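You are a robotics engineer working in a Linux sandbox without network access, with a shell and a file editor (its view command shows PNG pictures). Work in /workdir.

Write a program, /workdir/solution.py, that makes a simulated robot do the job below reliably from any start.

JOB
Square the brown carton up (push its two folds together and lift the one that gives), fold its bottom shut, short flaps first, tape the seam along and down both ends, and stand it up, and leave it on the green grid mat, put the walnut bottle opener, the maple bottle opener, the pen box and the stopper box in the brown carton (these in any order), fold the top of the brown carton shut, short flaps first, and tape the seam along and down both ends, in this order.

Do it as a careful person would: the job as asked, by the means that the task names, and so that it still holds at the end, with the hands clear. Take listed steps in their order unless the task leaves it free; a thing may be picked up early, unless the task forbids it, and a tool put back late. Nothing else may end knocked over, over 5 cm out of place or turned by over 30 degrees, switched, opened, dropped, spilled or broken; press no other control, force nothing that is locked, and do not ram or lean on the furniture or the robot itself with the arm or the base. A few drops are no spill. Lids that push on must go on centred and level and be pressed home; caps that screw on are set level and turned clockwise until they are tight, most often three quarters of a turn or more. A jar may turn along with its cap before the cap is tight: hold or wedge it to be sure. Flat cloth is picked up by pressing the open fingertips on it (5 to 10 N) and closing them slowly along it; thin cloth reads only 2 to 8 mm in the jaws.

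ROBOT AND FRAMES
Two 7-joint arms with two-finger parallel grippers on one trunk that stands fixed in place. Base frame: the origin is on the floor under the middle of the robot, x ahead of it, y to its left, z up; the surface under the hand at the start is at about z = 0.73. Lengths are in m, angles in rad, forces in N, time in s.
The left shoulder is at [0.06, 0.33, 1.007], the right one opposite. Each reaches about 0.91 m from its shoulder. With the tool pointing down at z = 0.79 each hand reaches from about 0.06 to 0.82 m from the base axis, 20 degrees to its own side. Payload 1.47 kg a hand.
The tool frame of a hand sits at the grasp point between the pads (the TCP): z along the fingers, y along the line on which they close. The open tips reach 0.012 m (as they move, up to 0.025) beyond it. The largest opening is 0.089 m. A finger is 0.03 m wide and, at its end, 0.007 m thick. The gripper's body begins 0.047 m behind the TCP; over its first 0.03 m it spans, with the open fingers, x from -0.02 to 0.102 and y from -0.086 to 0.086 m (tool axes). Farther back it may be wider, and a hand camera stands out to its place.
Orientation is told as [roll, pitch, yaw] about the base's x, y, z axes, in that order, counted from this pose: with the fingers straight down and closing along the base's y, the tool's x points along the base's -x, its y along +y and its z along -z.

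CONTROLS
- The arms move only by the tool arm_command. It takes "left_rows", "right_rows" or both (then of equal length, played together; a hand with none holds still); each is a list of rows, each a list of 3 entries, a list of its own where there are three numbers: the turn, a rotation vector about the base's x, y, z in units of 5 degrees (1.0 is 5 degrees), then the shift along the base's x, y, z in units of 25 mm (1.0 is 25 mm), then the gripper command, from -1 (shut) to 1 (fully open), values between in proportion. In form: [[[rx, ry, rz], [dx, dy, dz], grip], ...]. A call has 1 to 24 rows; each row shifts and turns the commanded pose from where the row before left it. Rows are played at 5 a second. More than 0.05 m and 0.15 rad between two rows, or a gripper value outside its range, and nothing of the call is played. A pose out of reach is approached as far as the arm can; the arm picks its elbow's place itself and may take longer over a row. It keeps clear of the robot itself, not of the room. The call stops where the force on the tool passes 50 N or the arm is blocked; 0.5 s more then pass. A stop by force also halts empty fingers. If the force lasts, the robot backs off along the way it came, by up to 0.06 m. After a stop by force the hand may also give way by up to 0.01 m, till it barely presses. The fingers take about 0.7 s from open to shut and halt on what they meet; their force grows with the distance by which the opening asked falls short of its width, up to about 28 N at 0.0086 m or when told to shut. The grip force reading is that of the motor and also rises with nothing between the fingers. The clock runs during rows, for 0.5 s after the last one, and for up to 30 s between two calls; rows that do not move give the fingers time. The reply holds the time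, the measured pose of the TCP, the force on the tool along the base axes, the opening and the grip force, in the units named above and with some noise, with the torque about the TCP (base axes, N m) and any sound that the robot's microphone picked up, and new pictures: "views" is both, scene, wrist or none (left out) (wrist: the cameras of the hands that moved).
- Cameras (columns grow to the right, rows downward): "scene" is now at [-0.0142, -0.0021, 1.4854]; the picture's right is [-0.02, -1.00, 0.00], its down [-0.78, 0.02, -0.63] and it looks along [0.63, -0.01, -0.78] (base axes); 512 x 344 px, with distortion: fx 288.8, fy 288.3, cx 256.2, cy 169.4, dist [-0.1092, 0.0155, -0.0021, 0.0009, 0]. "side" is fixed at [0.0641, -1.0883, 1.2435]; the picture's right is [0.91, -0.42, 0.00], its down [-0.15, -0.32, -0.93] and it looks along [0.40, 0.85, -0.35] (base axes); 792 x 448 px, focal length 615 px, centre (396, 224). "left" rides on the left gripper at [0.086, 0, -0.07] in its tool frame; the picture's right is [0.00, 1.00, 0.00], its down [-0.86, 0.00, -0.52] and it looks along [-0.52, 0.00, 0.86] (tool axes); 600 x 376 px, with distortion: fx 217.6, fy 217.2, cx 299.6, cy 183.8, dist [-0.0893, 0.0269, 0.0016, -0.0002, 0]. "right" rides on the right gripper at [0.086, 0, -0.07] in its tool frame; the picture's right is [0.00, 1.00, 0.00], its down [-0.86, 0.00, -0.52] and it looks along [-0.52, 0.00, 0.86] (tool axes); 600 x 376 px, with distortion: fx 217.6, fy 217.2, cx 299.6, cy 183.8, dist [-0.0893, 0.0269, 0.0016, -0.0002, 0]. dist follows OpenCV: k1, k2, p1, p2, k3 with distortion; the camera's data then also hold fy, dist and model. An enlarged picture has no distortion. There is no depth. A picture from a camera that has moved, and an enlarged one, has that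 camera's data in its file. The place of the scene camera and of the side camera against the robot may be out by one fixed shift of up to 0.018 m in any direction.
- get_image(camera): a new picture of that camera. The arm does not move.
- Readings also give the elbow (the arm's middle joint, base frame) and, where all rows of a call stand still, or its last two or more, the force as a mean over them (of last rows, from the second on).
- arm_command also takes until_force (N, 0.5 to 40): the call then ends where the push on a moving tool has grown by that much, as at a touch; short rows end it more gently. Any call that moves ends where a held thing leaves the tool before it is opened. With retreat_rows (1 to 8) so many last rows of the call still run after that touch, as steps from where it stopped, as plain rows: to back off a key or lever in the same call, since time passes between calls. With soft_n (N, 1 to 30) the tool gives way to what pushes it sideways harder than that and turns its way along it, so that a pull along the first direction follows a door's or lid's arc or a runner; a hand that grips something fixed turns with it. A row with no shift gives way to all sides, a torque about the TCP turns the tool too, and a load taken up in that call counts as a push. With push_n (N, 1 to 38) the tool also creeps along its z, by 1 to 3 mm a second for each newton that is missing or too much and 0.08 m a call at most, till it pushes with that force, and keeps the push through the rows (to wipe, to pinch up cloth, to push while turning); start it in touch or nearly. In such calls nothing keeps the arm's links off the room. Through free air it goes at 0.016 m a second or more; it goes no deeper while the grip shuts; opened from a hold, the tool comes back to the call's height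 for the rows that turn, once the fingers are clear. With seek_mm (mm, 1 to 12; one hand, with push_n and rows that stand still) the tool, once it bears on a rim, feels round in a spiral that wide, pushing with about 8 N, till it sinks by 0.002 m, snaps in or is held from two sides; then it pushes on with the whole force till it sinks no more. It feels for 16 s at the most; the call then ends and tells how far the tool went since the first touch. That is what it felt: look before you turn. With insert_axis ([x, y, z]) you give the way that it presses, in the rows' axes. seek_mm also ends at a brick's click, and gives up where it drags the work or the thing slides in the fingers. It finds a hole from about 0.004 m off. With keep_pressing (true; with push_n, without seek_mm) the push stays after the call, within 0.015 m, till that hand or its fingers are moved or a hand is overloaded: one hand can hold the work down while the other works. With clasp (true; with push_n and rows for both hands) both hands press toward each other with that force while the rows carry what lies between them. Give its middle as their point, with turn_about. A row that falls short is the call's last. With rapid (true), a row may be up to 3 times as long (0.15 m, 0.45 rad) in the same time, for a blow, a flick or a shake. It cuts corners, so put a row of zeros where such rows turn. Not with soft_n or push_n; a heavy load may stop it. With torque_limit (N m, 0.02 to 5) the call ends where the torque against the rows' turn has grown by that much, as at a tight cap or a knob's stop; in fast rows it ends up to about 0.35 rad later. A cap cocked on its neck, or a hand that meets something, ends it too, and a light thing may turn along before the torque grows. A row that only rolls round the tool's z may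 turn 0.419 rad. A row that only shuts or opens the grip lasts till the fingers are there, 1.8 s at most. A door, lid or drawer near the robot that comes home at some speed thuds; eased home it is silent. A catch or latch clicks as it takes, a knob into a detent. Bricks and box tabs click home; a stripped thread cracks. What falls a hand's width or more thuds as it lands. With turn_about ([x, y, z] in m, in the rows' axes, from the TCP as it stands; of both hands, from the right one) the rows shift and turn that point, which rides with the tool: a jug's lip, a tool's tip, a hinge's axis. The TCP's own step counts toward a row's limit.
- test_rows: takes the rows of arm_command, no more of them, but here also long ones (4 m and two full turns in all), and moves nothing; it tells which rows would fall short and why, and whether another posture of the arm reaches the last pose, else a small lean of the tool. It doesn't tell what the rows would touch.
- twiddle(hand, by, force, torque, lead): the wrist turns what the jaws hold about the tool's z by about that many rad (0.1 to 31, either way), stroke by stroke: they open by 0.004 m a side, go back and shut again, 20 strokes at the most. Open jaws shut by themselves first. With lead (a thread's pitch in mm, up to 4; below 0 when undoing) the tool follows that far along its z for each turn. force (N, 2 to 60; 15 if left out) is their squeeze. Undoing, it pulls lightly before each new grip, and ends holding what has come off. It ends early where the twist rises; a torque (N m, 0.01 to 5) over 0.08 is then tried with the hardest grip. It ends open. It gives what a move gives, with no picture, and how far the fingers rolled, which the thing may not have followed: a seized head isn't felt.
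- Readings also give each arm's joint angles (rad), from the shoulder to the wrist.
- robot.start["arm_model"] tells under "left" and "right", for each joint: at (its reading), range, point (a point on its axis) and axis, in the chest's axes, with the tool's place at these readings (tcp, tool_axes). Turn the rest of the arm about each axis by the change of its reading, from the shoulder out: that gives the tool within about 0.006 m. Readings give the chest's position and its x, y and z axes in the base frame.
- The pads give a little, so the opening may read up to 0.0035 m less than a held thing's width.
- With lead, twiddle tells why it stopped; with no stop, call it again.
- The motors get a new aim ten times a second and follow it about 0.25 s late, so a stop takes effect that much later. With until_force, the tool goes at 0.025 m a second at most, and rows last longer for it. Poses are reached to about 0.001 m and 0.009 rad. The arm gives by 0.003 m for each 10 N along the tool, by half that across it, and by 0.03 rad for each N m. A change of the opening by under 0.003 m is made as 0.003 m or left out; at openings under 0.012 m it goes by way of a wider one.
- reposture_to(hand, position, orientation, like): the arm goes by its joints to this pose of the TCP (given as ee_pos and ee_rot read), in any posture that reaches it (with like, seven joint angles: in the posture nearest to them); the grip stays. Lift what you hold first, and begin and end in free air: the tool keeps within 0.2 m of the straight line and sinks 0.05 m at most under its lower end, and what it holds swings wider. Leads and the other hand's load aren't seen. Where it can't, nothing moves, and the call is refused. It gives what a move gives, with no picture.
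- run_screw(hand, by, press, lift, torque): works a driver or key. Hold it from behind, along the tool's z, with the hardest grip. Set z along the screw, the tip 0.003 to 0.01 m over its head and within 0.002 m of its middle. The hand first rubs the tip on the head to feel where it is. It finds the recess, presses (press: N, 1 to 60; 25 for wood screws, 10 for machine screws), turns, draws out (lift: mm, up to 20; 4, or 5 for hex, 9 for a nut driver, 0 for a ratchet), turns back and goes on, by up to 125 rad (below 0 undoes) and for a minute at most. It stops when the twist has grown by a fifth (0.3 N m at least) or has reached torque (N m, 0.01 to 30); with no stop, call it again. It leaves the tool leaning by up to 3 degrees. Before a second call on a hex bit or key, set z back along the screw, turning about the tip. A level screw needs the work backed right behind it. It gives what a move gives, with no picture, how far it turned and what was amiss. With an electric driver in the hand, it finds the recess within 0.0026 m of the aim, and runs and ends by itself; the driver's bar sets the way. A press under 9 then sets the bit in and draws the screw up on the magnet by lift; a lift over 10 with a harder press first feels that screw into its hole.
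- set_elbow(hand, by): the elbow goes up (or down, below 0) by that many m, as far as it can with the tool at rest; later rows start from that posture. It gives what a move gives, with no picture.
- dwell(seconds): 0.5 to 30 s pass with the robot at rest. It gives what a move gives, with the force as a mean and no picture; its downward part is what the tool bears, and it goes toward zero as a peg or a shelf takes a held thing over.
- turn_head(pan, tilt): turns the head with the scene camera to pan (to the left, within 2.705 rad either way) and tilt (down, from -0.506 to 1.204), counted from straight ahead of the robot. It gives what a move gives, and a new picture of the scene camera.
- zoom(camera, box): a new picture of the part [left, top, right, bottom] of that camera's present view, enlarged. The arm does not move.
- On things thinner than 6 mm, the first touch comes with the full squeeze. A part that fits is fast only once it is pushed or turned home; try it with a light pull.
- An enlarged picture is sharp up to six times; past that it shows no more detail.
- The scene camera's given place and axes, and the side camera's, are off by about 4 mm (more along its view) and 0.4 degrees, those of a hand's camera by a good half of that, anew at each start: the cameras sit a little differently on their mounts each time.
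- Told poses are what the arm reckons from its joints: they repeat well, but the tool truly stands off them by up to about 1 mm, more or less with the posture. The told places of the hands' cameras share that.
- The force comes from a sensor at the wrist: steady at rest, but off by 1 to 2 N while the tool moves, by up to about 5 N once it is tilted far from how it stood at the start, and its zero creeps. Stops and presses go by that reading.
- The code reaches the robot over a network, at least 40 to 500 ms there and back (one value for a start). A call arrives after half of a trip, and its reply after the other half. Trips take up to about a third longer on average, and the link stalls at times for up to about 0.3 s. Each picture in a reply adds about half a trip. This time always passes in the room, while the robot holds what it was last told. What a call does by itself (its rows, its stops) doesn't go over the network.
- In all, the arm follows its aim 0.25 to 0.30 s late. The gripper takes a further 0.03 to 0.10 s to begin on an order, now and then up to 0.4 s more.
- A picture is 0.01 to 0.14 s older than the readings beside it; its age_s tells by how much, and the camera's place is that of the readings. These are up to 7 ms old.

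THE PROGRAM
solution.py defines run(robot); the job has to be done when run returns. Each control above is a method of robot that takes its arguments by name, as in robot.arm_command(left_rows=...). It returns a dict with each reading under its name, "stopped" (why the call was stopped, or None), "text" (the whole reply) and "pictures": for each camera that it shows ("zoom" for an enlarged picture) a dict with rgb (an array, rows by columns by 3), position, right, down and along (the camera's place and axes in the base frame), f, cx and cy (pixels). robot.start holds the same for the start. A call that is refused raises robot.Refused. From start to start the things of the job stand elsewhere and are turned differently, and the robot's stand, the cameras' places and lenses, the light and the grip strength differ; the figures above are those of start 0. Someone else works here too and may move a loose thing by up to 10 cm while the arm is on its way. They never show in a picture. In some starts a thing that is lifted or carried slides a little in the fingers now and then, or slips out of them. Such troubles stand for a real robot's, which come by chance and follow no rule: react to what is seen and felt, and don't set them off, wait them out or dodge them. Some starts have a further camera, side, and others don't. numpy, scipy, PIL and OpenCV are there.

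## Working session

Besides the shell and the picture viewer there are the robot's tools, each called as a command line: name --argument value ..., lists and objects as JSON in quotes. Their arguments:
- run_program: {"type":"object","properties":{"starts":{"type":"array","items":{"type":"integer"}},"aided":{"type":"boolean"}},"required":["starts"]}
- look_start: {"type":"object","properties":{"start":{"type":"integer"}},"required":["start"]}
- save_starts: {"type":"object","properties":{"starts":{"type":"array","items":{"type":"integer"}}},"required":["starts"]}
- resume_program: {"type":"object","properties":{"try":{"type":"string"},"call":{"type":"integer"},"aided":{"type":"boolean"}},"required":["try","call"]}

Start 0 reads:
clock: 0.0
left_ee_pos: [0.4364, 0.1542, 1.0307]
left_ee_rot: [0.0, 0.0, 0.0]
left_ft_force: [0.0, 0.0, 0.0]
left_ft_torque: [0.0, 0.0, 0.0]
left_gripper_width: 0.0889
left_gripper_force: 0.0
left_joint angles: [0.696, -0.22, -0.236, 2.082, -0.052, 1.272, -2.658]
left_elbow: [0.057, 0.3478, 1.304]
right_ee_pos: [0.4805, -0.2341, 1.0051]
right_ee_rot: [0.0, 0.0, 0.0]
right_ft_force: [0.0, 0.0, 0.0]
right_ft_torque: [0.0, 0.0, 0.0]
right_gripper_width: 0.0889
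right_gripper_force: 0.1
right_joint angles: [1.422, -0.346, -1.065, 2.084, -0.319, 1.246, -2.653]
right_elbow: [0.094, -0.4109, 1.2909]
chest position: [0.0001, -0.0001, 1.007]
chest axes: [[1.0, 0.0, 0.0], [0.0, 1.0, 0.0], [0.0, 0.0, 1.0]]
head pan, tilt: [-0.023, 0.895]
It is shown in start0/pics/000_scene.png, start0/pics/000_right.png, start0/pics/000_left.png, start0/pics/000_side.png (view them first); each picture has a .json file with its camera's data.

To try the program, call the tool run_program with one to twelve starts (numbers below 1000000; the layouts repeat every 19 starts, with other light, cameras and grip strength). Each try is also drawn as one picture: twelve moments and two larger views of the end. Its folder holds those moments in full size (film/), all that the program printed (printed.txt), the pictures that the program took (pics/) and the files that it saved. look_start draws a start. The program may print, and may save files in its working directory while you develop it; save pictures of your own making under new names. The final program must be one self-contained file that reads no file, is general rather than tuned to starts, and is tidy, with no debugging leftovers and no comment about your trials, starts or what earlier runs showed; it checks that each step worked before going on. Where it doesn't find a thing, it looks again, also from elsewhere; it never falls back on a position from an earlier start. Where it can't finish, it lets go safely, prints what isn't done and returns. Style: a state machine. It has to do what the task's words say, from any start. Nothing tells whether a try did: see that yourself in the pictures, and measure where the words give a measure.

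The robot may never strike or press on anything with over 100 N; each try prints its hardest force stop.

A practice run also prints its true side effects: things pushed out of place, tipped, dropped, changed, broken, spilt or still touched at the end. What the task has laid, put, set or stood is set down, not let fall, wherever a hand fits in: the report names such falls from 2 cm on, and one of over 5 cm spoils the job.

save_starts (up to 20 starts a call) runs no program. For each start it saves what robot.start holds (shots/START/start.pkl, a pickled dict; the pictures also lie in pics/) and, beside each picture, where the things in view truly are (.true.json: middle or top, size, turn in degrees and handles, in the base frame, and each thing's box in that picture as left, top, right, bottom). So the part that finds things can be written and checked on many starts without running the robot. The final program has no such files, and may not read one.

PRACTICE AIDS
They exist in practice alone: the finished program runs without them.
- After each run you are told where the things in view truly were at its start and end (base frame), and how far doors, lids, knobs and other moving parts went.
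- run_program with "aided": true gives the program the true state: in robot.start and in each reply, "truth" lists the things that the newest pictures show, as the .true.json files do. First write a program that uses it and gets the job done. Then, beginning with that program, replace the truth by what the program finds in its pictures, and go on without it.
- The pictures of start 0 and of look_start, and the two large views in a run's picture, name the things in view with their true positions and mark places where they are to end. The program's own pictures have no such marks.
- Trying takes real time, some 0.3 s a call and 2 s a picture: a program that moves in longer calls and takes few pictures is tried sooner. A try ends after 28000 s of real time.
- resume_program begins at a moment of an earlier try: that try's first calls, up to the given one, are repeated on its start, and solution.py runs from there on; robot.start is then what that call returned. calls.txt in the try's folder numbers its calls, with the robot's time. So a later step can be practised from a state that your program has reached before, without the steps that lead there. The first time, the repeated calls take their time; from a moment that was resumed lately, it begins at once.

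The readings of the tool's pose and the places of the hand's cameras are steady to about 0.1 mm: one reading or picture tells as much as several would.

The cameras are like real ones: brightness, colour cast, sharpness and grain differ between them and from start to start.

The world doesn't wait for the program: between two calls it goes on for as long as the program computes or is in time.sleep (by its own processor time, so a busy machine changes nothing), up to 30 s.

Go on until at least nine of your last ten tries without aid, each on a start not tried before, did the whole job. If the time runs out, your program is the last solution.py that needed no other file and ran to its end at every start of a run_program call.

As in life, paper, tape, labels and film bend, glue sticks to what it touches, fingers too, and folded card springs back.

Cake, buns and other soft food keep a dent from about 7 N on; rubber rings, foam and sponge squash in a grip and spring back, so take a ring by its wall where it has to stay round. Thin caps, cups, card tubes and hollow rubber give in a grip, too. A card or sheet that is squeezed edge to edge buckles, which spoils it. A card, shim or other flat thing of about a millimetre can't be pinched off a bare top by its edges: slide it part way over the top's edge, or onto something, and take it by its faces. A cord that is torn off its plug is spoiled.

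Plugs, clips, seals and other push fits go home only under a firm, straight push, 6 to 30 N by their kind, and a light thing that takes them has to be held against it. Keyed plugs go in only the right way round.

```bash
cd /workdir; ls -laR . | head -50; nproc; free -g; python3 -c "import sys; print(sys.version)"; pip list 2>/dev/null
```

```text
.:
total 16
drwxr-xr-x  4 agent agent 4096 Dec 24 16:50 .
drwxr-xr-x 22 root  root  4096 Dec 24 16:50 ..
drwxr-xr-x  2 agent agent 4096 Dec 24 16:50 pics
drwxr-xr-x  3 agent agent 4096 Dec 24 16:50 start0

./pics:
total 8
drwxr-xr-x 2 agent agent 4096 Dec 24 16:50 .
drwxr-xr-x 4 agent agent 4096 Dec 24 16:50 ..

./start0:
total 12
drwxr-xr-x 3 agent agent 4096 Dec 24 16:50 .
drwxr-xr-x 4 agent agent 4096 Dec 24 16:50 ..
drwxr-xr-x 2 agent agent 4096 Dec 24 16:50 pics

./start0/pics:
total 1488
drwxr-xr-x 2 agent agent   4096 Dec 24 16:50 .
drwxr-xr-x 3 agent agent   4096 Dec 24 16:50 ..
-rw-r--r-- 1 agent agent    273 Jan  1  1970 000_left.json
-rw-r--r-- 1 agent agent 362579 Jan  1  1970 000_left.png
-rw-r--r-- 1 agent agent    274 Jan  1  1970 000_right.json
-rw-r--r-- 1 agent agent 328840 Jan  1  1970 000_right.png
-rw-r--r-- 1 agent agent    280 Jan  1  1970 000_scene.json
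-rw-r--r-- 1 agent agent 253205 Jan  1  1970 000_scene.png
-rw-r--r-- 1 agent agent    198 Jan  1  1970 000_side.json
-rw-r--r-- 1 agent agent 548490 Jan  1  1970 000_side.png
2
               total        used        free      shared  buff/cache   available
Mem:               3           0           3           0           0           3
Swap:              0           0           0
3.13.15 (main, Aug  5 2026, 12:25:43) [GCC 15.3.0]
```

View /workdir/start0/pics/000_scene.png

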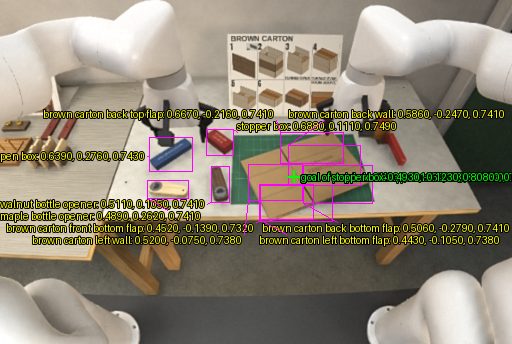

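View /workdir/start0/pics/000_side.png

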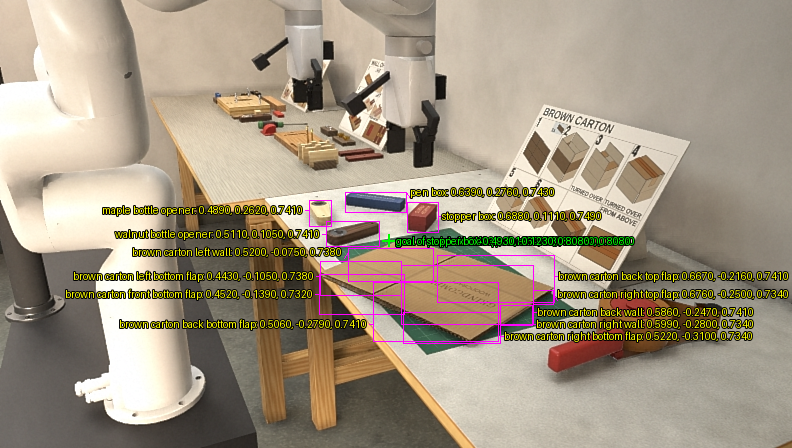

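View /workdir/start0/pics/000_left.png

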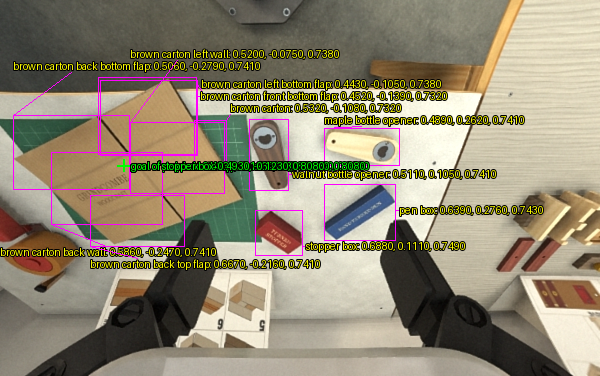

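View /workdir/start0/pics/000_right.png

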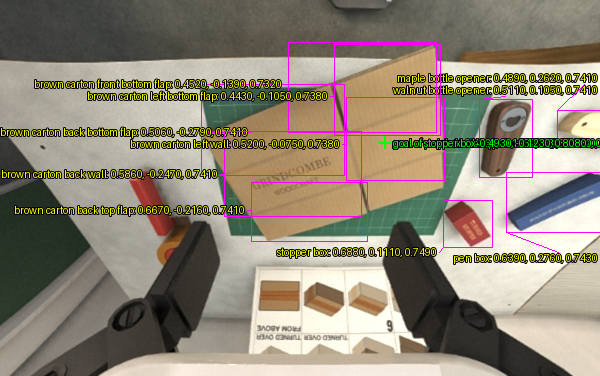

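save_starts --starts '[0,1,2,3,4,5,6,7,8,9,10,11,12,13,14,15,16,17,18]'

```text
shots/0: start.pkl, pics/000_scene.true.json, pics/000_right.true.json, pics/000_left.true.json, pics/000_side.true.json
shots/1: start.pkl, pics/000_scene.true.json, pics/000_right.true.json, pics/000_left.true.json, pics/000_side.true.json
shots/2: start.pkl, pics/000_scene.true.json, pics/000_right.true.json, pics/000_left.true.json, pics/000_side.true.json
shots/3: start.pkl, pics/000_scene.true.json, pics/000_right.true.json, pics/000_left.true.json, pics/000_side.true.json
shots/4: start.pkl, pics/000_scene.true.json, pics/000_right.true.json, pics/000_left.true.json, pics/000_side.true.json
shots/5: start.pkl, pics/000_scene.true.json, pics/000_right.true.json, pics/000_left.true.json, pics/000_side.true.json
shots/6: start.pkl, pics/000_scene.true.json, pics/000_right.true.json, pics/000_left.true.json, pics/000_side.true.json
shots/7: start.pkl, pics/000_scene.true.json, pics/000_right.true.json, pics/000_left.true.json, pics/000_side.true.json
shots/8: start.pkl, pics/000_scene.true.json, pics/000_right.true.json, pics/000_left.true.json, pics/000_side.true.json
shots/9: start.pkl, pics/000_scene.true.json, pics/000_right.true.json, pics/000_left.true.json, pics/000_side.true.json
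shots/10: start.pkl, pics/000_scene.true.json, pics/000_right.true.json, pics/000_left.true.json, pics/000_side.true.json
shots/11: start.pkl, pics/000_scene.true.json, pics/000_right.true.json, pics/000_left.true.json, pics/000_side.true.json
shots/12: start.pkl, pics/000_scene.true.json, pics/000_right.true.json, pics/000_left.true.json, pics/000_side.true.json
shots/13: start.pkl, pics/000_scene.true.json, pics/000_right.true.json, pics/000_left.true.json, pics/000_side.true.json
shots/14: start.pkl, pics/000_scene.true.json, pics/000_right.true.json, pics/000_left.true.json, pics/000_side.true.json
shots/15: start.pkl, pics/000_scene.true.json, pics/000_right.true.json, pics/000_left.true.json, pics/000_side.true.json
shots/16: start.pkl, pics/000_scene.true.json, pics/000_right.true.json, pics/000_left.true.json, pics/000_side.true.json
shots/17: start.pkl, pics/000_scene.true.json, pics/000_right.true.json, pics/000_left.true.json, pics/000_side.true.json
shots/18: start.pkl, pics/000_scene.true.json, pics/000_right.true.json, pics/000_left.true.json, pics/000_side.true.json
```

```bash
cd /workdir; cat start0/pics/*.json; python3 -c "import numpy, scipy, cv2, PIL; print(numpy.__version__, scipy.__version__, cv2.__version__, PIL.__version__)"; python3 -c "import matplotlib" ; python3 -c "import mujoco"; which gcc g++
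```

```text
{"position": [0.3513, 0.1537, 1.1013], "right": [-0.0013, 1.0, 0.0002], "down": [0.8561, 0.001, 0.5168], "along": [0.5168, 0.0008, -0.8561], "f": 217.6, "cx": 299.6, "cy": 183.8, "fy": 217.2, "dist": [-0.0893, 0.0269, 0.0016, -0.0002, 0], "model": "radial", "age_s": 0.047}{"position": [0.3951, -0.2341, 1.0747], "right": [-0.0006, 1.0, -0.0003], "down": [0.8556, 0.0007, 0.5176], "along": [0.5176, -0.0, -0.8556], "f": 217.6, "cx": 299.6, "cy": 183.8, "fy": 217.2, "dist": [-0.0893, 0.0269, 0.0016, -0.0002, 0], "model": "radial", "age_s": 0.035}{"position": [-0.0142, -0.0021, 1.4854], "right": [-0.0235, -0.9997, 0.0], "down": [-0.7799, 0.0184, -0.6256], "along": [0.6254, -0.0147, -0.7801], "f": 288.8, "cx": 256.2, "cy": 169.4, "fy": 288.3, "dist": [-0.1092, 0.0155, -0.0021, 0.0009, 0], "model": "radial", "age_s": 0.034}{"position": [0.0641, -1.0883, 1.2435], "right": [0.9059, -0.4234, 0.0], "down": [-0.1502, -0.3214, -0.9349], "along": [0.3959, 0.847, -0.3548], "f": 615.4, "cx": 396.0, "cy": 224.0, "age_s": 0.085}2.3.5 1.16.1 4.12.0 12.3.0Traceback (most recent call last):
  File "<string>", line 1, in <module>
    import matplotlib
ModuleNotFoundError: No module named 'matplotlib'
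which: no gcc in (/usr/local/sbin:/usr/local/bin:/usr/sbin:/usr/bin:/sbin:/bin)
which: no g++ in (/usr/local/sbin:/usr/local/bin:/usr/sbin:/usr/bin:/sbin:/bin)
```

```bash
cd /workdir; ls -R shots/0; cat shots/0/pics/000_scene.true.json; echo; python3 -c "
import pickle
d=pickle.load(open('shots/0/start.pkl','rb'))
for k,v in d.items():
    if k=='pictures':
        for c,p in v.items(): print(c,{a:(b if a!='rgb' else b.shape) for a,b in p.items()})
    else: print(k,':',v)
"
```

```text
shots/0:
pics
start.pkl

shots/0/pics:
000_left.json
000_left.png
000_left.true.json
000_right.json
000_right.png
000_right.true.json
000_scene.json
000_scene.png
000_scene.true.json
000_side.json
000_side.png
000_side.true.json
{"time_s": 0.0, "things": [{"name": "brown carton", "centre": [0.532, -0.108, 0.732], "size": [0.22, 0.096, 0.004], "yaw": -69.0, "tilt": 0, "foot_top_z": [0.73, 0.733]}, {"name": "green grid mat", "top": [0.588, -0.16, 0.73], "size": [0.45, 0.3], "yaw": -90.0}, {"name": "walnut bottle opener", "centre": [0.511, 0.105, 0.741], "size": [0.048, 0.128, 0.022], "yaw": 102.0, "tilt": 0, "foot_top_z": [0.73, 0.752], "box": [211, 166, 229, 202]}, {"name": "brown carton inside", "top": [0.493, -0.123, 0.808], "size": [0.208, 0.138], "yaw": -69.0}, {"name": "maple bottle opener", "centre": [0.489, 0.262, 0.741], "size": [0.048, 0.128, 0.022], "yaw": -11.0, "tilt": 0, "foot_top_z": [0.73, 0.752], "box": [147, 180, 188, 198]}, {"name": "pen box", "centre": [0.639, 0.276, 0.743], "size": [0.04, 0.15, 0.026], "yaw": 44.0, "tilt": 0, "foot_top_z": [0.73, 0.756], "box": [149, 137, 192, 171]}, {"name": "stopper box", "centre": [0.688, 0.111, 0.749], "size": [0.095, 0.044, 0.038], "yaw": 45.0, "tilt": 0, "foot_top_z": [0.73, 0.768], "box": [206, 129, 233, 155]}, {"name": "brown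 carton back bottom flap", "centre": [0.506, -0.279, 0.741], "handles": [[0.491, -0.323, 0.741]], "moves": "turns", "axis": [0.36, -0.93, 0.0], "pivot": [0.541, -0.265, 0.741], "now": 0.0, "shut_open": [90.0, 0.0], "box": [303, 165, 372, 203]}, {"name": "brown carton right bottom flap", "centre": [0.522, -0.31, 0.734], "handles": [[0.486, -0.298, 0.734]], "moves": "turns", "axis": [-0.36, 0.93, -0.03], "pivot": [0.558, -0.296, 0.734], "now": -0.0, "shut_open": [90.0, 0.0]}, {"name": "brown carton back wall", "centre": [0.586, -0.247, 0.741], "moves": "turns", "axis": [-0.93, -0.36, 0.0], "pivot": [0.626, -0.35, 0.739], "now": 178.0, "shut_open": [90.0, 0.0], "box": [288, 145, 360, 185]}, {"name": "brown carton front bottom flap", "centre": [0.452, -0.139, 0.732], "handles": [[0.411, -0.116, 0.732]], "moves": "turns", "axis": [-0.36, 0.93, 0.0], "pivot": [0.487, -0.125, 0.732], "now": 0.0, "shut_open": [90.0, 0.0], "box": [260, 185, 332, 221]}, {"name": "brown carton left bottom flap", "centre": [0.443, -0.105, 0.738], "handles": [[0.424, -0.138, 0.739]], "moves": "turns", "axis": [0.36, -0.93, 0.03], "pivot": [0.478, -0.091, 0.738], "now": 0.0, "shut_open": [90.0, 0.0], "box": [259, 184, 313, 219]}, {"name": "brown carton right wall", "centre": [0.599, -0.28, 0.734], "moves": "turns", "axis": [-0.93, -0.36, 0.0], "pivot": [0.572, -0.21, 0.733], "now": 2.0, "shut_open": [90.0, 0.0]}, {"name": "brown carton left wall", "centre": [0.52, -0.075, 0.738], "moves": "turns", "axis": [-0.93, -0.36, 0.0], "pivot": [0.547, -0.145, 0.739], "now": 2.0, "shut_open": [90.0, 0.0], "box": [248, 164, 302, 200]}, {"name": "brown carton back top flap", "centre": [0.667, -0.216, 0.741], "handles": [[0.695, -0.206, 0.741]], "moves": "turns", "axis": [-0.36, 0.93, 0.0], "pivot": [0.631, -0.23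, 0.741], "now": 0.0, "shut_open": [90.0, 0.0], "box": [280, 132, 343, 163]}, {"name": "brown carton right top flap", "centre": [0.676, -0.25, 0.734], "handles": [[0.704, -0.24, 0.734]], "moves": "turns", "axis": [0.36, -0.93, 0.03], "pivot": [0.64, -0.264, 0.734], "now": -0.0, "shut_open": [90.0, 0.0]}]}
stopped : None
text : clock: 0.0
left_ee_pos: [0.4364, 0.1542, 1.0307]
left_ee_rot: [0.0, 0.0, 0.0]
left_ft_force: [0.0, 0.0, 0.0]
left_ft_torque: [0.0, 0.0, 0.0]
left_gripper_width: 0.0889
left_gripper_force: 0.0
left_joint angles: [0.696, -0.22, -0.236, 2.082, -0.052, 1.272, -2.658]
left_elbow: [0.057, 0.3478, 1.304]
right_ee_pos: [0.4805, -0.2341, 1.0051]
right_ee_rot: [0.0, 0.0, 0.0]
right_ft_force: [0.0, 0.0, 0.0]
right_ft_torque: [0.0, 0.0, 0.0]
right_gripper_width: 0.0889
right_gripper_force: 0.1
right_joint angles: [1.422, -0.346, -1.065, 2.084, -0.319, 1.246, -2.653]
right_elbow: [0.094, -0.4109, 1.2909]
chest position: [0.0001, -0.0001, 1.007]
chest axes: [[1.0, 0.0, 0.0], [0.0, 1.0, 0.0], [0.0, 0.0, 1.0]]
head pan, tilt: [-0.023, 0.895]
clock : 0.0
left_ee_pos : [0.4364, 0.1542, 1.0307]
left_ee_rot : [0.0, 0.0, 0.0]
left_ft_force : [0.0, 0.0, 0.0]
left_ft_torque : [0.0, 0.0, 0.0]
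left_gripper_width : 0.0889
left_gripper_force : 0.0
left_joint angles : [0.696, -0.22, -0.236, 2.082, -0.052, 1.272, -2.658]
left_elbow : [0.057, 0.3478, 1.304]
right_ee_pos : [0.4805, -0.2341, 1.0051]
right_ee_rot : [0.0, 0.0, 0.0]
right_ft_force : [0.0, 0.0, 0.0]
right_ft_torque : [0.0, 0.0, 0.0]
right_gripper_width : 0.0889
right_gripper_force : 0.1
right_joint angles : [1.422, -0.346, -1.065, 2.084, -0.319, 1.246, -2.653]
right_elbow : [0.094, -0.4109, 1.2909]
chest position : [0.0001, -0.0001, 1.007]
chest axes : [[1.0, 0.0, 0.0], [0.0, 1.0, 0.0], [0.0, 0.0, 1.0]]
head pan, tilt : [-0.023, 0.895]
scene {'position': array([-0.0142, -0.0021,  1.4854]), 'right': array([-0.0235, -0.9997,  0.    ]), 'down': array([-0.7799,  0.0184, -0.6256]), 'along': array([ 0.6254, -0.0147, -0.7801]), 'f': 288.8, 'cx': 256.2, 'cy': 169.4, 'fy': 288.3, 'dist': array([-0.1092,  0.0155, -0.0021,  0.0009,  0.    ]), 'model': 'radial', 'age_s': 0.034, 'rgb': (344, 512, 3)}
right {'position': array([ 0.3951, -0.2341,  1.0747]), 'right': array([-6.e-04,  1.e+00, -3.e-04]), 'down': array([8.556e-01, 7.000e-04, 5.176e-01]), 'along': array([ 0.5176, -0.    , -0.8556]), 'f': 217.6, 'cx': 299.6, 'cy': 183.8, 'fy': 217.2, 'dist': array([-0.0893,  0.0269,  0.0016, -0.0002,  0.    ]), 'model': 'radial', 'age_s': 0.035, 'rgb': (376, 600, 3)}
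left {'position': array([0.3513, 0.1537, 1.1013]), 'right': array([-1.3e-03,  1.0e+00,  2.0e-04]), 'down': array([0.8561, 0.001 , 0.5168]), 'along': array([ 5.168e-01,  8.000e-04, -8.561e-01]), 'f': 217.6, 'cx': 299.6, 'cy': 183.8, 'fy': 217.2, 'dist': array([-0.0893,  0.0269,  0.0016, -0.0002,  0.    ]), 'model': 'radial', 'age_s': 0.047, 'rgb': (376, 600, 3)}
side {'position': array([ 0.0641, -1.0883,  1.2435]), 'right': array([ 0.9059, -0.4234,  0.    ]), 'down': array([-0.1502, -0.3214, -0.9349]), 'along': array([ 0.3959,  0.847 , -0.3548]), 'f': 615.4, 'cx': 396.0, 'cy': 224.0, 'age_s': 0.085, 'rgb': (448, 792, 3)}
arm_model : {'left': {'at': [0.69691, -0.21939, -0.23475, 2.08305, -0.05306, 1.27304, -2.65814], 'range': [[-3.05433, 3.05433], [-2.02458, 2.05949], [-3.05433, 3.05433], [-0.05236, 3.15905], [-3.05433, 3.05433], [-1.65806, 3.10669], [-3.05433, 3.05433]], 'point': [[0.06, 0.33, 0.0], [0.06, 0.33, 0.0], [0.0111, 0.3709, 0.286], [0.0572, 0.3483, 0.2971], [0.3691, 0.1893, 0.2704], [0.3691, 0.1893, 0.2704], [0.4364, 0.154, 0.1734]], 'axis': [[0.0, 0.0, -1.0], [0.6418, 0.7669, 0.0], [0.1669, -0.1397, -0.976], [0.4501, 0.8915, -0.0506], [-0.8465, 0.444, 0.2939], [0.4646, 0.8855, 0.0001], [0.0005, -0.0004, 1.0]], 'slides': [False, False, False, False, False, False, False], 'tcp': [0.4363, 0.1541, 0.0236], 'tool_axes': [[-1.0, -0.0004, 0.0005], [-0.0004, 1.0, 0.0004], [-0.0005, 0.0004, -1.0]]}, 'right': {'at': [1.42244, -0.34575, -1.06552, 2.08392, -0.3187, 1.24582, -2.6529], 'range': [[-3.05433, 3.05433], [-2.02458, 2.05949], [-3.05433, 3.05433], [-0.05236, 3.15905], [-3.05433, 3.05433], [-1.65806, 3.10669], [-3.05433, 3.05433]], 'point': [[0.06, -0.33, 0.0], [0.06, -0.33, 0.0], [0.0453, -0.4282, 0.2757], [0.0943, -0.4114, 0.2843], [0.4131, -0.2696, 0.2448], [0.4131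, -0.2696, 0.2448], [0.4803, -0.234, 0.1478]], 'axis': [[0.0, 0.0, 1.0], [-0.989, 0.1477, 0.0], [-0.0501, -0.3352, 0.9408], [-0.3571, 0.8857, 0.2966], [0.8372, 0.4443, -0.3189], [-0.4689, 0.8832, -0.0003], [0.0005, -0.0001, -1.0]], 'slides': [False, False, False, False, False, False, False], 'tcp': [0.4804, -0.234, -0.002], 'tool_axes': [[-1.0, 0.0006, -0.0005], [0.0006, 1.0, -0.0001], [0.0005, -0.0001, -1.0]]}}
```

```bash
cd /workdir; mkdir -p tools tmp; cat > tools/mont.py <<'E'
import sys, cv2, numpy as np
def mont(files, out, cols=3, scale=1.0, label=True):
    ims=[]
    for f in files:
        im=cv2.imread(f)
        if im is None: continue
        im=cv2.resize(im,None,fx=scale,fy=scale,interpolation=cv2.INTER_CUBIC if scale>1 else cv2.INTER_AREA)
        if label: cv2.putText(im,f[-28:],(3,12),cv2.FONT_HERSHEY_SIMPLEX,0.45,(0,0,255),1)
        ims.append(im)
    h=max(i.shape[0] for i in ims); w=max(i.shape[1] for i in ims)
    rows=(len(ims)+cols-1)//cols
    M=np.zeros((rows*h,cols*w,3),np.uint8)
    for k,i in enumerate(ims):
        M[(k//cols)*h:(k//cols)*h+i.shape[0],(k%cols)*w:(k%cols)*w+i.shape[1]]=i
    cv2.imwrite(out,M)
if __name__=='__main__':
    mont(sys.argv[4:],sys.argv[1],int(sys.argv[2]),float(sys.argv[3]))
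E
python3 tools/mont.py tmp/m1.png 4 1 $(for i in $(seq 0 11); do echo shots/$i/pics/000_scene.png; done)
python3 tools/mont.py tmp/m2.png 4 1 $(for i in $(seq 12 18); do echo shots/$i/pics/000_scene.png; done)
python3 - <<'E'
import json,glob,pickle
for s in range(19):
    th={}
    for f in glob.glob(f'shots/{s}/pics/*.true.json'):
        for t in json.load(open(f))['things']: th[t['name']]=t
    d=pickle.load(open(f'shots/{s}/start.pkl','rb'))
    print('---',s,list(d['pictures']),d['left_ee_pos'],d['right_ee_pos'],d['chest position'],d['head pan, tilt'], d['pictures']['scene']['position'])
    for n,t in th.items():
        if 'flap' in n or 'wall' in n: continue
        print('   ',n,{k:v for k,v in t.items() if k not in('name','box','tilt')})
E
```

```text
--- 0 ['scene', 'right', 'left', 'side'] [0.4364, 0.1542, 1.0307] [0.4805, -0.2341, 1.0051] [0.0001, -0.0001, 1.007] [-0.023, 0.895] [-0.0142 -0.0021  1.4854]
    brown carton {'centre': [0.532, -0.108, 0.732], 'size': [0.22, 0.096, 0.004], 'yaw': -69.0, 'foot_top_z': [0.73, 0.733]}
    green grid mat {'top': [0.588, -0.16, 0.73], 'size': [0.45, 0.3], 'yaw': -90.0}
    walnut bottle opener {'centre': [0.511, 0.105, 0.741], 'size': [0.048, 0.128, 0.022], 'yaw': 102.0, 'foot_top_z': [0.73, 0.752]}
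    brown carton inside {'top': [0.493, -0.123, 0.808], 'size': [0.208, 0.138], 'yaw': -69.0}
    maple bottle opener {'centre': [0.489, 0.262, 0.741], 'size': [0.048, 0.128, 0.022], 'yaw': -11.0, 'foot_top_z': [0.73, 0.752]}
    pen box {'centre': [0.639, 0.276, 0.743], 'size': [0.04, 0.15, 0.026], 'yaw': 44.0, 'foot_top_z': [0.73, 0.756]}
    stopper box {'centre': [0.688, 0.111, 0.749], 'size': [0.095, 0.044, 0.038], 'yaw': 45.0, 'foot_top_z': [0.73, 0.768]}
--- 1 ['scene', 'right', 'left', 'side'] [0.5382, 0.1852, 0.9828] [0.5677, -0.3465, 1.0145] [-0.0, -0.0002, 1.0069] [-0.229, 0.979] [-0.0224 -0.0184  1.4783]
    brown carton {'centre': [0.494, -0.11, 0.732], 'size': [0.22, 0.096, 0.004], 'yaw': -74.0, 'foot_top_z': [0.73, 0.733]}
    green grid mat {'top': [0.538, -0.21, 0.73], 'size': [0.45, 0.3], 'yaw': -90.0}
    walnut bottle opener {'centre': [0.477, 0.09, 0.741], 'size': [0.048, 0.128, 0.022], 'yaw': -67.0, 'foot_top_z': [0.73, 0.752]}
    brown carton inside {'top': [0.453, -0.121, 0.808], 'size': [0.208, 0.138], 'yaw': -74.0}
    maple bottle opener {'centre': [0.51, 0.238, 0.741], 'size': [0.048, 0.128, 0.022], 'yaw': 153.0, 'foot_top_z': [0.73, 0.752]}
    pen box {'centre': [0.648, 0.09, 0.743], 'size': [0.04, 0.15, 0.026], 'yaw': 175.0, 'foot_top_z': [0.73, 0.756]}
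    stopper box {'centre': [0.744, 0.119, 0.749], 'size': [0.095, 0.044, 0.038], 'yaw': -105.0, 'foot_top_z': [0.73, 0.768]}
    red tape gun {'centre': [0.611, -0.561, 0.759], 'size': [0.307, 0.125, 0.058], 'yaw': 12.0, 'foot_top_z': [0.73, 0.788], 'handles': [[0.523, -0.597, 0.759]]}
--- 2 ['scene', 'right', 'left', 'side'] [0.4425, 0.137, 1.0288] [0.4166, -0.2025, 1.0558] [-0.0001, 0.0001, 1.007] [-0.133, 0.866] [-0.0129 -0.0119  1.488 ]
    brown carton {'centre': [0.638, -0.185, 0.732], 'size': [0.22, 0.096, 0.004], 'yaw': -90.0, 'foot_top_z': [0.73, 0.733]}
    green grid mat {'top': [0.638, -0.26, 0.73], 'size': [0.45, 0.3], 'yaw': -90.0}
    walnut bottle opener {'centre': [0.573, 0.005, 0.741], 'size': [0.048, 0.128, 0.022], 'yaw': -90.0, 'foot_top_z': [0.73, 0.752]}
    brown carton inside {'top': [0.596, -0.185, 0.808], 'size': [0.208, 0.138], 'yaw': -90.0}
    maple bottle opener {'centre': [0.601, 0.136, 0.741], 'size': [0.048, 0.128, 0.022], 'yaw': 178.0, 'foot_top_z': [0.73, 0.752]}
    pen box {'centre': [0.745, 0.128, 0.743], 'size': [0.04, 0.15, 0.026], 'yaw': 96.0, 'foot_top_z': [0.73, 0.756]}
    stopper box {'centre': [0.705, -0.003, 0.749], 'size': [0.095, 0.044, 0.038], 'yaw': 33.0, 'foot_top_z': [0.73, 0.768]}
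--- 3 ['scene', 'right', 'left', 'side'] [0.3893, 0.2499, 1.0638] [0.4495, -0.1115, 1.0038] [-0.0, -0.0001, 1.0071] [-0.127, 0.942] [-0.0182 -0.0107  1.4814]
    brown carton {'centre': [0.53, -0.025, 0.732], 'size': [0.22, 0.096, 0.004], 'yaw': -68.0, 'foot_top_z': [0.73, 0.733]}
    green grid mat {'top': [0.538, -0.11, 0.73], 'size': [0.45, 0.3], 'yaw': -90.0}
    walnut bottle opener {'centre': [0.499, 0.157, 0.741], 'size': [0.048, 0.128, 0.022], 'yaw': -81.0, 'foot_top_z': [0.73, 0.752]}
    brown carton inside {'top': [0.491, -0.041, 0.808], 'size': [0.208, 0.138], 'yaw': -68.0}
    maple bottle opener {'centre': [0.472, 0.258, 0.741], 'size': [0.048, 0.128, 0.022], 'yaw': -93.0, 'foot_top_z': [0.73, 0.752]}
    pen box {'centre': [0.603, 0.205, 0.743], 'size': [0.04, 0.15, 0.026], 'yaw': -180.0, 'foot_top_z': [0.73, 0.756]}
    stopper box {'centre': [0.685, 0.183, 0.749], 'size': [0.095, 0.044, 0.038], 'yaw': -121.0, 'foot_top_z': [0.73, 0.768]}
--- 4 ['scene', 'right', 'left', 'side'] [0.4158, 0.3199, 1.0713] [0.4459, -0.1229, 1.0237] [-0.0, -0.0001, 1.007] [0.124, 0.784] [-0.0077  0.0117  1.4956]
    brown carton {'centre': [0.538, 0.015, 0.732], 'size': [0.22, 0.096, 0.004], 'yaw': -90.0, 'foot_top_z': [0.73, 0.733]}
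    green grid mat {'top': [0.538, -0.06, 0.73], 'size': [0.45, 0.3], 'yaw': -90.0}
    walnut bottle opener {'centre': [0.473, 0.205, 0.741], 'size': [0.048, 0.128, 0.022], 'yaw': -90.0, 'foot_top_z': [0.73, 0.752]}
    brown carton inside {'top': [0.496, 0.015, 0.808], 'size': [0.208, 0.138], 'yaw': -90.0}
    maple bottle opener {'centre': [0.433, 0.366, 0.741], 'size': [0.048, 0.128, 0.022], 'yaw': -88.0, 'foot_top_z': [0.73, 0.752]}
    pen box {'centre': [0.603, 0.255, 0.743], 'size': [0.04, 0.15, 0.026], 'yaw': -180.0, 'foot_top_z': [0.73, 0.756]}
    stopper box {'centre': [0.693, 0.27, 0.749], 'size': [0.095, 0.044, 0.038], 'yaw': -122.0, 'foot_top_z': [0.73, 0.768]}
--- 5 ['scene', 'right', 'left', 'side'] [0.5677, 0.2308, 0.9919] [0.4602, -0.2069, 0.9757] [0.0, 0.0001, 1.007] [-0.124, 0.923] [-0.0168 -0.0106  1.483 ]
    brown carton {'centre': [0.538, -0.135, 0.732], 'size': [0.22, 0.096, 0.004], 'yaw': -90.0, 'foot_top_z': [0.73, 0.733]}
    green grid mat {'top': [0.538, -0.21, 0.73], 'size': [0.45, 0.3], 'yaw': -90.0}
    walnut bottle opener {'centre': [0.45, 0.056, 0.741], 'size': [0.048, 0.128, 0.022], 'yaw': 98.0, 'foot_top_z': [0.73, 0.752]}
    brown carton inside {'top': [0.496, -0.135, 0.808], 'size': [0.208, 0.138], 'yaw': -90.0}
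    maple bottle opener {'centre': [0.453, 0.193, 0.741], 'size': [0.048, 0.128, 0.022], 'yaw': -171.0, 'foot_top_z': [0.73, 0.752]}
    pen box {'centre': [0.637, 0.089, 0.743], 'size': [0.04, 0.15, 0.026], 'yaw': -74.0, 'foot_top_z': [0.73, 0.756]}
    stopper box {'centre': [0.71, 0.175, 0.749], 'size': [0.095, 0.044, 0.038], 'yaw': 7.0, 'foot_top_z': [0.73, 0.768]}
--- 6 ['scene', 'right', 'left', 'side'] [0.4411, 0.1399, 1.0398] [0.4942, -0.2767, 1.0229] [-0.0, -0.0001, 1.007] [-0.164, 0.895] [-0.0155 -0.0144  1.4853]
    brown carton {'centre': [0.548, -0.13, 0.732], 'size': [0.22, 0.096, 0.004], 'yaw': -67.0, 'foot_top_z': [0.73, 0.733]}
    green grid mat {'top': [0.538, -0.21, 0.73], 'size': [0.45, 0.3], 'yaw': -90.0}
    walnut bottle opener {'centre': [0.474, 0.089, 0.741], 'size': [0.048, 0.128, 0.022], 'yaw': -154.0, 'foot_top_z': [0.73, 0.752]}
    brown carton inside {'top': [0.509, -0.147, 0.808], 'size': [0.208, 0.138], 'yaw': -67.0}
    maple bottle opener {'centre': [0.463, 0.24, 0.741], 'size': [0.048, 0.128, 0.022], 'yaw': 170.0, 'foot_top_z': [0.73, 0.752]}
    pen box {'centre': [0.575, 0.112, 0.743], 'size': [0.04, 0.15, 0.026], 'yaw': -167.0, 'foot_top_z': [0.73, 0.756]}
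    stopper box {'centre': [0.829, 0.031, 0.749], 'size': [0.095, 0.044, 0.038], 'yaw': -12.0, 'foot_top_z': [0.73, 0.768]}
    red tape gun {'centre': [0.538, -0.48, 0.759], 'size': [0.307, 0.125, 0.058], 'yaw': -4.0, 'foot_top_z': [0.73, 0.788], 'handles': [[0.443, -0.491, 0.759]]}
--- 7 ['scene', 'right', 'left', 'side'] [0.4244, 0.1843, 1.0048] [0.418, -0.1987, 1.0365] [-0.0001, 0.0002, 1.007] [-0.061, 0.895] [-0.0144 -0.0054  1.4853]
    brown carton {'centre': [0.656, -0.108, 0.732], 'size': [0.22, 0.096, 0.004], 'yaw': -74.0, 'foot_top_z': [0.73, 0.733]}
    green grid mat {'top': [0.638, -0.11, 0.73], 'size': [0.45, 0.3], 'yaw': -90.0}
    walnut bottle opener {'centre': [0.553, 0.14, 0.741], 'size': [0.048, 0.128, 0.022], 'yaw': -100.0, 'foot_top_z': [0.73, 0.752]}
    brown carton inside {'top': [0.616, -0.119, 0.808], 'size': [0.208, 0.138], 'yaw': -74.0}
    maple bottle opener {'centre': [0.493, 0.262, 0.741], 'size': [0.048, 0.128, 0.022], 'yaw': -4.0, 'foot_top_z': [0.73, 0.752]}
    pen box {'centre': [0.696, 0.325, 0.743], 'size': [0.04, 0.15, 0.026], 'yaw': -122.0, 'foot_top_z': [0.73, 0.756]}
    stopper box {'centre': [0.732, 0.174, 0.749], 'size': [0.095, 0.044, 0.038], 'yaw': -133.0, 'foot_top_z': [0.73, 0.768]}
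    red tape gun {'centre': [0.651, -0.436, 0.759], 'size': [0.307, 0.125, 0.058], 'yaw': -17.0, 'foot_top_z': [0.73, 0.788], 'handles': [[0.556, -0.426, 0.759]]}
--- 8 ['scene', 'right', 'left', 'side'] [0.341, 0.6152, 1.0146] [0.4356, -0.1569, 0.9916] [0.0001, 0.0002, 1.007] [-0.115, 0.937] [-0.0178 -0.0098  1.4817]
    brown carton {'centre': [0.506, -0.077, 0.732], 'size': [0.22, 0.096, 0.004], 'yaw': -78.0, 'foot_top_z': [0.73, 0.733]}
    green grid mat {'top': [0.588, -0.16, 0.73], 'size': [0.45, 0.3], 'yaw': -90.0}
    walnut bottle opener {'centre': [0.638, 0.102, 0.741], 'size': [0.048, 0.128, 0.022], 'yaw': -171.0, 'foot_top_z': [0.73, 0.752]}
    brown carton inside {'top': [0.465, -0.086, 0.808], 'size': [0.208, 0.138], 'yaw': -78.0}
    maple bottle opener {'centre': [0.474, 0.156, 0.741], 'size': [0.048, 0.128, 0.022], 'yaw': -179.0, 'foot_top_z': [0.73, 0.752]}
    pen box {'centre': [0.723, 0.275, 0.743], 'size': [0.04, 0.15, 0.026], 'yaw': -102.0, 'foot_top_z': [0.73, 0.756]}
    stopper box {'centre': [0.577, 0.287, 0.749], 'size': [0.095, 0.044, 0.038], 'yaw': -58.0, 'foot_top_z': [0.73, 0.768]}
--- 9 ['scene', 'right', 'left', 'side'] [0.4588, 0.0573, 1.0103] [0.4708, -0.353, 1.046] [0.0001, 0.0, 1.0072] [-0.188, 0.929] [-0.0182 -0.0161  1.4824]
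    brown carton {'centre': [0.545, -0.201, 0.732], 'size': [0.22, 0.096, 0.004], 'yaw': -94.0, 'foot_top_z': [0.73, 0.733]}
    green grid mat {'top': [0.538, -0.26, 0.73], 'size': [0.45, 0.3], 'yaw': -90.0}
    walnut bottle opener {'centre': [0.472, 0.018, 0.741], 'size': [0.048, 0.128, 0.022], 'yaw': -94.0, 'foot_top_z': [0.73, 0.752]}
    brown carton inside {'top': [0.503, -0.198, 0.808], 'size': [0.208, 0.138], 'yaw': -94.0}
    maple bottle opener {'centre': [0.509, 0.13, 0.741], 'size': [0.048, 0.128, 0.022], 'yaw': -18.0, 'foot_top_z': [0.73, 0.752]}
    pen box {'centre': [0.616, 0.041, 0.743], 'size': [0.04, 0.15, 0.026], 'yaw': 180.0, 'foot_top_z': [0.73, 0.756]}
    stopper box {'centre': [0.7, 0.08, 0.749], 'size': [0.095, 0.044, 0.038], 'yaw': -99.0, 'foot_top_z': [0.73, 0.768]}
--- 10 ['scene', 'right', 'left', 'side'] [0.4918, 0.4113, 0.9623] [0.4522, -0.098, 1.0374] [-0.0001, -0.0001, 1.0069] [0.054, 0.953] [-0.0185  0.0045  1.4804]
    brown carton {'centre': [0.488, 0.015, 0.732], 'size': [0.22, 0.096, 0.004], 'yaw': -90.0, 'foot_top_z': [0.73, 0.733]}
    green grid mat {'top': [0.488, -0.06, 0.73], 'size': [0.45, 0.3], 'yaw': -90.0}
    walnut bottle opener {'centre': [0.431, 0.193, 0.741], 'size': [0.048, 0.128, 0.022], 'yaw': 74.0, 'foot_top_z': [0.73, 0.752]}
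    brown carton inside {'top': [0.446, 0.015, 0.808], 'size': [0.208, 0.138], 'yaw': -90.0}
    maple bottle opener {'centre': [0.408, 0.33, 0.741], 'size': [0.048, 0.128, 0.022], 'yaw': 25.0, 'foot_top_z': [0.73, 0.752]}
    pen box {'centre': [0.553, 0.255, 0.743], 'size': [0.04, 0.15, 0.026], 'yaw': -180.0, 'foot_top_z': [0.73, 0.756]}
    stopper box {'centre': [0.658, 0.238, 0.749], 'size': [0.095, 0.044, 0.038], 'yaw': -25.0, 'foot_top_z': [0.73, 0.768]}
    red tape gun {'centre': [0.512, -0.373, 0.759], 'size': [0.307, 0.125, 0.058], 'yaw': 5.0, 'foot_top_z': [0.73, 0.788], 'handles': [[0.42, -0.398, 0.759]]}
--- 11 ['scene', 'right', 'left', 'side'] [0.4251, 0.323, 1.0304] [0.3874, -0.0576, 1.0498] [-0.0, 0.0, 1.0071] [0.096, 0.911] [-0.0157  0.0084  1.4841]
    brown carton {'centre': [0.538, 0.015, 0.732], 'size': [0.22, 0.096, 0.004], 'yaw': -90.0, 'foot_top_z': [0.73, 0.733]}
    green grid mat {'top': [0.538, -0.06, 0.73], 'size': [0.45, 0.3], 'yaw': -90.0}
    walnut bottle opener {'centre': [0.473, 0.205, 0.741], 'size': [0.048, 0.128, 0.022], 'yaw': -90.0, 'foot_top_z': [0.73, 0.752]}
    brown carton inside {'top': [0.496, 0.015, 0.808], 'size': [0.208, 0.138], 'yaw': -90.0}
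    maple bottle opener {'centre': [0.619, 0.257, 0.741], 'size': [0.048, 0.128, 0.022], 'yaw': -126.0, 'foot_top_z': [0.73, 0.752]}
    pen box {'centre': [0.458, 0.369, 0.743], 'size': [0.04, 0.15, 0.026], 'yaw': -96.0, 'foot_top_z': [0.73, 0.756]}
    stopper box {'centre': [0.756, 0.285, 0.749], 'size': [0.095, 0.044, 0.038], 'yaw': -48.0, 'foot_top_z': [0.73, 0.768]}
--- 12 ['scene', 'right', 'left', 'side'] [0.4582, 0.0696, 1.0381] [0.4294, -0.3176, 1.0506] [-0.0, -0.0, 1.0072] [-0.159, 0.901] [-0.0157 -0.0138  1.4849]
    brown carton {'centre': [0.538, -0.185, 0.732], 'size': [0.22, 0.096, 0.004], 'yaw': -90.0, 'foot_top_z': [0.73, 0.733]}
    green grid mat {'top': [0.538, -0.26, 0.73], 'size': [0.45, 0.3], 'yaw': -90.0}
    walnut bottle opener {'centre': [0.473, 0.005, 0.741], 'size': [0.048, 0.128, 0.022], 'yaw': -90.0, 'foot_top_z': [0.73, 0.752]}
    brown carton inside {'top': [0.496, -0.185, 0.808], 'size': [0.208, 0.138], 'yaw': -90.0}
    maple bottle opener {'centre': [0.477, 0.143, 0.741], 'size': [0.048, 0.128, 0.022], 'yaw': 144.0, 'foot_top_z': [0.73, 0.752]}
    pen box {'centre': [0.603, 0.055, 0.743], 'size': [0.04, 0.15, 0.026], 'yaw': -180.0, 'foot_top_z': [0.73, 0.756]}
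    stopper box {'centre': [0.738, 0.028, 0.749], 'size': [0.095, 0.044, 0.038], 'yaw': -173.0, 'foot_top_z': [0.73, 0.768]}
    red tape gun {'centre': [0.562, -0.573, 0.759], 'size': [0.307, 0.125, 0.058], 'yaw': 5.0, 'foot_top_z': [0.73, 0.788], 'handles': [[0.47, -0.598, 0.759]]}
--- 13 ['scene', 'right', 'left', 'side'] [0.4554, 0.2796, 0.9652] [0.4419, -0.1382, 0.9951] [0.0, -0.0, 1.007] [0.072, 0.874] [-0.013   0.0063  1.4872]
    brown carton {'centre': [0.569, -0.078, 0.732], 'size': [0.22, 0.096, 0.004], 'yaw': -110.0, 'foot_top_z': [0.73, 0.733]}
    green grid mat {'top': [0.588, -0.11, 0.73], 'size': [0.45, 0.3], 'yaw': -90.0}
    walnut bottle opener {'centre': [0.505, 0.165, 0.741], 'size': [0.048, 0.128, 0.022], 'yaw': -121.0, 'foot_top_z': [0.73, 0.752]}
    brown carton inside {'top': [0.529, -0.064, 0.808], 'size': [0.208, 0.138], 'yaw': -110.0}
    maple bottle opener {'centre': [0.491, 0.307, 0.741], 'size': [0.048, 0.128, 0.022], 'yaw': 119.0, 'foot_top_z': [0.73, 0.752]}
    pen box {'centre': [0.669, 0.28, 0.743], 'size': [0.04, 0.15, 0.026], 'yaw': -5.0, 'foot_top_z': [0.73, 0.756]}
    stopper box {'centre': [0.789, 0.199, 0.749], 'size': [0.095, 0.044, 0.038], 'yaw': 59.0, 'foot_top_z': [0.73, 0.768]}
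--- 14 ['scene', 'right', 'left', 'side'] [0.436, 0.1557, 1.0389] [0.4844, -0.2648, 0.9977] [-0.0001, -0.0, 1.007] [-0.169, 0.929] [-0.0179 -0.0145  1.4824]
    brown carton {'centre': [0.586, -0.155, 0.732], 'size': [0.22, 0.096, 0.004], 'yaw': -87.0, 'foot_top_z': [0.73, 0.733]}
    green grid mat {'top': [0.538, -0.21, 0.73], 'size': [0.45, 0.3], 'yaw': -90.0}
    walnut bottle opener {'centre': [0.539, 0.045, 0.741], 'size': [0.048, 0.128, 0.022], 'yaw': -98.0, 'foot_top_z': [0.73, 0.752]}
    brown carton inside {'top': [0.544, -0.156, 0.808], 'size': [0.208, 0.138], 'yaw': -87.0}
    maple bottle opener {'centre': [0.526, 0.178, 0.741], 'size': [0.048, 0.128, 0.022], 'yaw': 73.0, 'foot_top_z': [0.73, 0.752]}
    pen box {'centre': [0.702, 0.049, 0.743], 'size': [0.04, 0.15, 0.026], 'yaw': -106.0, 'foot_top_z': [0.73, 0.756]}
    stopper box {'centre': [0.723, 0.208, 0.749], 'size': [0.095, 0.044, 0.038], 'yaw': 49.0, 'foot_top_z': [0.73, 0.768]}
    red tape gun {'centre': [0.572, -0.496, 0.759], 'size': [0.307, 0.125, 0.058], 'yaw': 30.0, 'foot_top_z': [0.73, 0.788], 'handles': [[0.5, -0.557, 0.759]]}
--- 15 ['scene', 'right', 'left', 'side'] [0.4202, 0.194, 1.0516] [0.3975, -0.2371, 1.0719] [-0.0, -0.0002, 1.007] [-0.122, 0.89] [-0.0144 -0.0107  1.4859]
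    brown carton {'centre': [0.588, -0.135, 0.732], 'size': [0.22, 0.096, 0.004], 'yaw': -90.0, 'foot_top_z': [0.73, 0.733]}
    green grid mat {'top': [0.588, -0.21, 0.73], 'size': [0.45, 0.3], 'yaw': -90.0}
    walnut bottle opener {'centre': [0.578, 0.137, 0.741], 'size': [0.048, 0.128, 0.022], 'yaw': -4.0, 'foot_top_z': [0.73, 0.752]}
    brown carton inside {'top': [0.546, -0.135, 0.808], 'size': [0.208, 0.138], 'yaw': -90.0}
    maple bottle opener {'centre': [0.493, 0.168, 0.741], 'size': [0.048, 0.128, 0.022], 'yaw': -161.0, 'foot_top_z': [0.73, 0.752]}
    pen box {'centre': [0.653, 0.105, 0.743], 'size': [0.04, 0.15, 0.026], 'yaw': -180.0, 'foot_top_z': [0.73, 0.756]}
    stopper box {'centre': [0.766, 0.155, 0.749], 'size': [0.095, 0.044, 0.038], 'yaw': -45.0, 'foot_top_z': [0.73, 0.768]}
--- 16 ['scene', 'right', 'left', 'side'] [0.4459, 0.1241, 0.9934] [0.4444, -0.2851, 1.0259] [0.0, -0.0, 1.007] [0.052, 0.892] [-0.0141  0.0046  1.4856]
    brown carton {'centre': [0.514, -0.198, 0.732], 'size': [0.22, 0.096, 0.004], 'yaw': -82.0, 'foot_top_z': [0.73, 0.733]}
    green grid mat {'top': [0.538, -0.16, 0.73], 'size': [0.45, 0.3], 'yaw': -90.0}
    walnut bottle opener {'centre': [0.45, 0.081, 0.741], 'size': [0.048, 0.128, 0.022], 'yaw': -125.0, 'foot_top_z': [0.73, 0.752]}
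    brown carton inside {'top': [0.472, -0.203, 0.808], 'size': [0.208, 0.138], 'yaw': -82.0}
    maple bottle opener {'centre': [0.536, 0.315, 0.741], 'size': [0.048, 0.128, 0.022], 'yaw': 5.0, 'foot_top_z': [0.73, 0.752]}
    pen box {'centre': [0.73, 0.128, 0.743], 'size': [0.04, 0.15, 0.026], 'yaw': -8.0, 'foot_top_z': [0.73, 0.756]}
    stopper box {'centre': [0.844, 0.06, 0.749], 'size': [0.095, 0.044, 0.038], 'yaw': 179.0, 'foot_top_z': [0.73, 0.768]}
--- 17 ['scene', 'right', 'left', 'side'] [0.4437, 0.1322, 0.9793] [0.4263, -0.1805, 1.0652] [-0.0, 0.0, 1.007] [-0.093, 0.939] [-0.0176 -0.0077  1.4816]
    brown carton {'centre': [0.558, -0.138, 0.732], 'size': [0.22, 0.096, 0.004], 'yaw': -100.0, 'foot_top_z': [0.73, 0.733]}
    green grid mat {'top': [0.538, -0.21, 0.73], 'size': [0.45, 0.3], 'yaw': -90.0}
    walnut bottle opener {'centre': [0.436, 0.069, 0.741], 'size': [0.048, 0.128, 0.022], 'yaw': -105.0, 'foot_top_z': [0.73, 0.752]}
    brown carton inside {'top': [0.516, -0.13, 0.808], 'size': [0.208, 0.138], 'yaw': -100.0}
    maple bottle opener {'centre': [0.436, 0.166, 0.741], 'size': [0.048, 0.128, 0.022], 'yaw': -80.0, 'foot_top_z': [0.73, 0.752]}
    pen box {'centre': [0.614, 0.157, 0.743], 'size': [0.04, 0.15, 0.026], 'yaw': 104.0, 'foot_top_z': [0.73, 0.756]}
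    stopper box {'centre': [0.677, 0.031, 0.749], 'size': [0.095, 0.044, 0.038], 'yaw': -78.0, 'foot_top_z': [0.73, 0.768]}
--- 18 ['scene', 'right', 'left', 'side'] [0.4405, 0.1427, 1.0049] [0.4319, -0.2626, 1.008] [0.0001, -0.0002, 1.0068] [-0.117, 0.885] [-0.0141 -0.0103  1.4863]
    brown carton {'centre': [0.569, -0.18, 0.732], 'size': [0.22, 0.096, 0.004], 'yaw': -88.0, 'foot_top_z': [0.73, 0.733]}
    green grid mat {'top': [0.638, -0.16, 0.73], 'size': [0.45, 0.3], 'yaw': -90.0}
    walnut bottle opener {'centre': [0.507, 0.111, 0.741], 'size': [0.048, 0.128, 0.022], 'yaw': -171.0, 'foot_top_z': [0.73, 0.752]}
    brown carton inside {'top': [0.527, -0.182, 0.808], 'size': [0.208, 0.138], 'yaw': -88.0}
    maple bottle opener {'centre': [0.622, 0.179, 0.741], 'size': [0.048, 0.128, 0.022], 'yaw': 17.0, 'foot_top_z': [0.73, 0.752]}
    pen box {'centre': [0.778, 0.112, 0.743], 'size': [0.04, 0.15, 0.026], 'yaw': 176.0, 'foot_top_z': [0.73, 0.756]}
    stopper box {'centre': [0.52, 0.267, 0.749], 'size': [0.095, 0.044, 0.038], 'yaw': -86.0, 'foot_top_z': [0.73, 0.768]}
```

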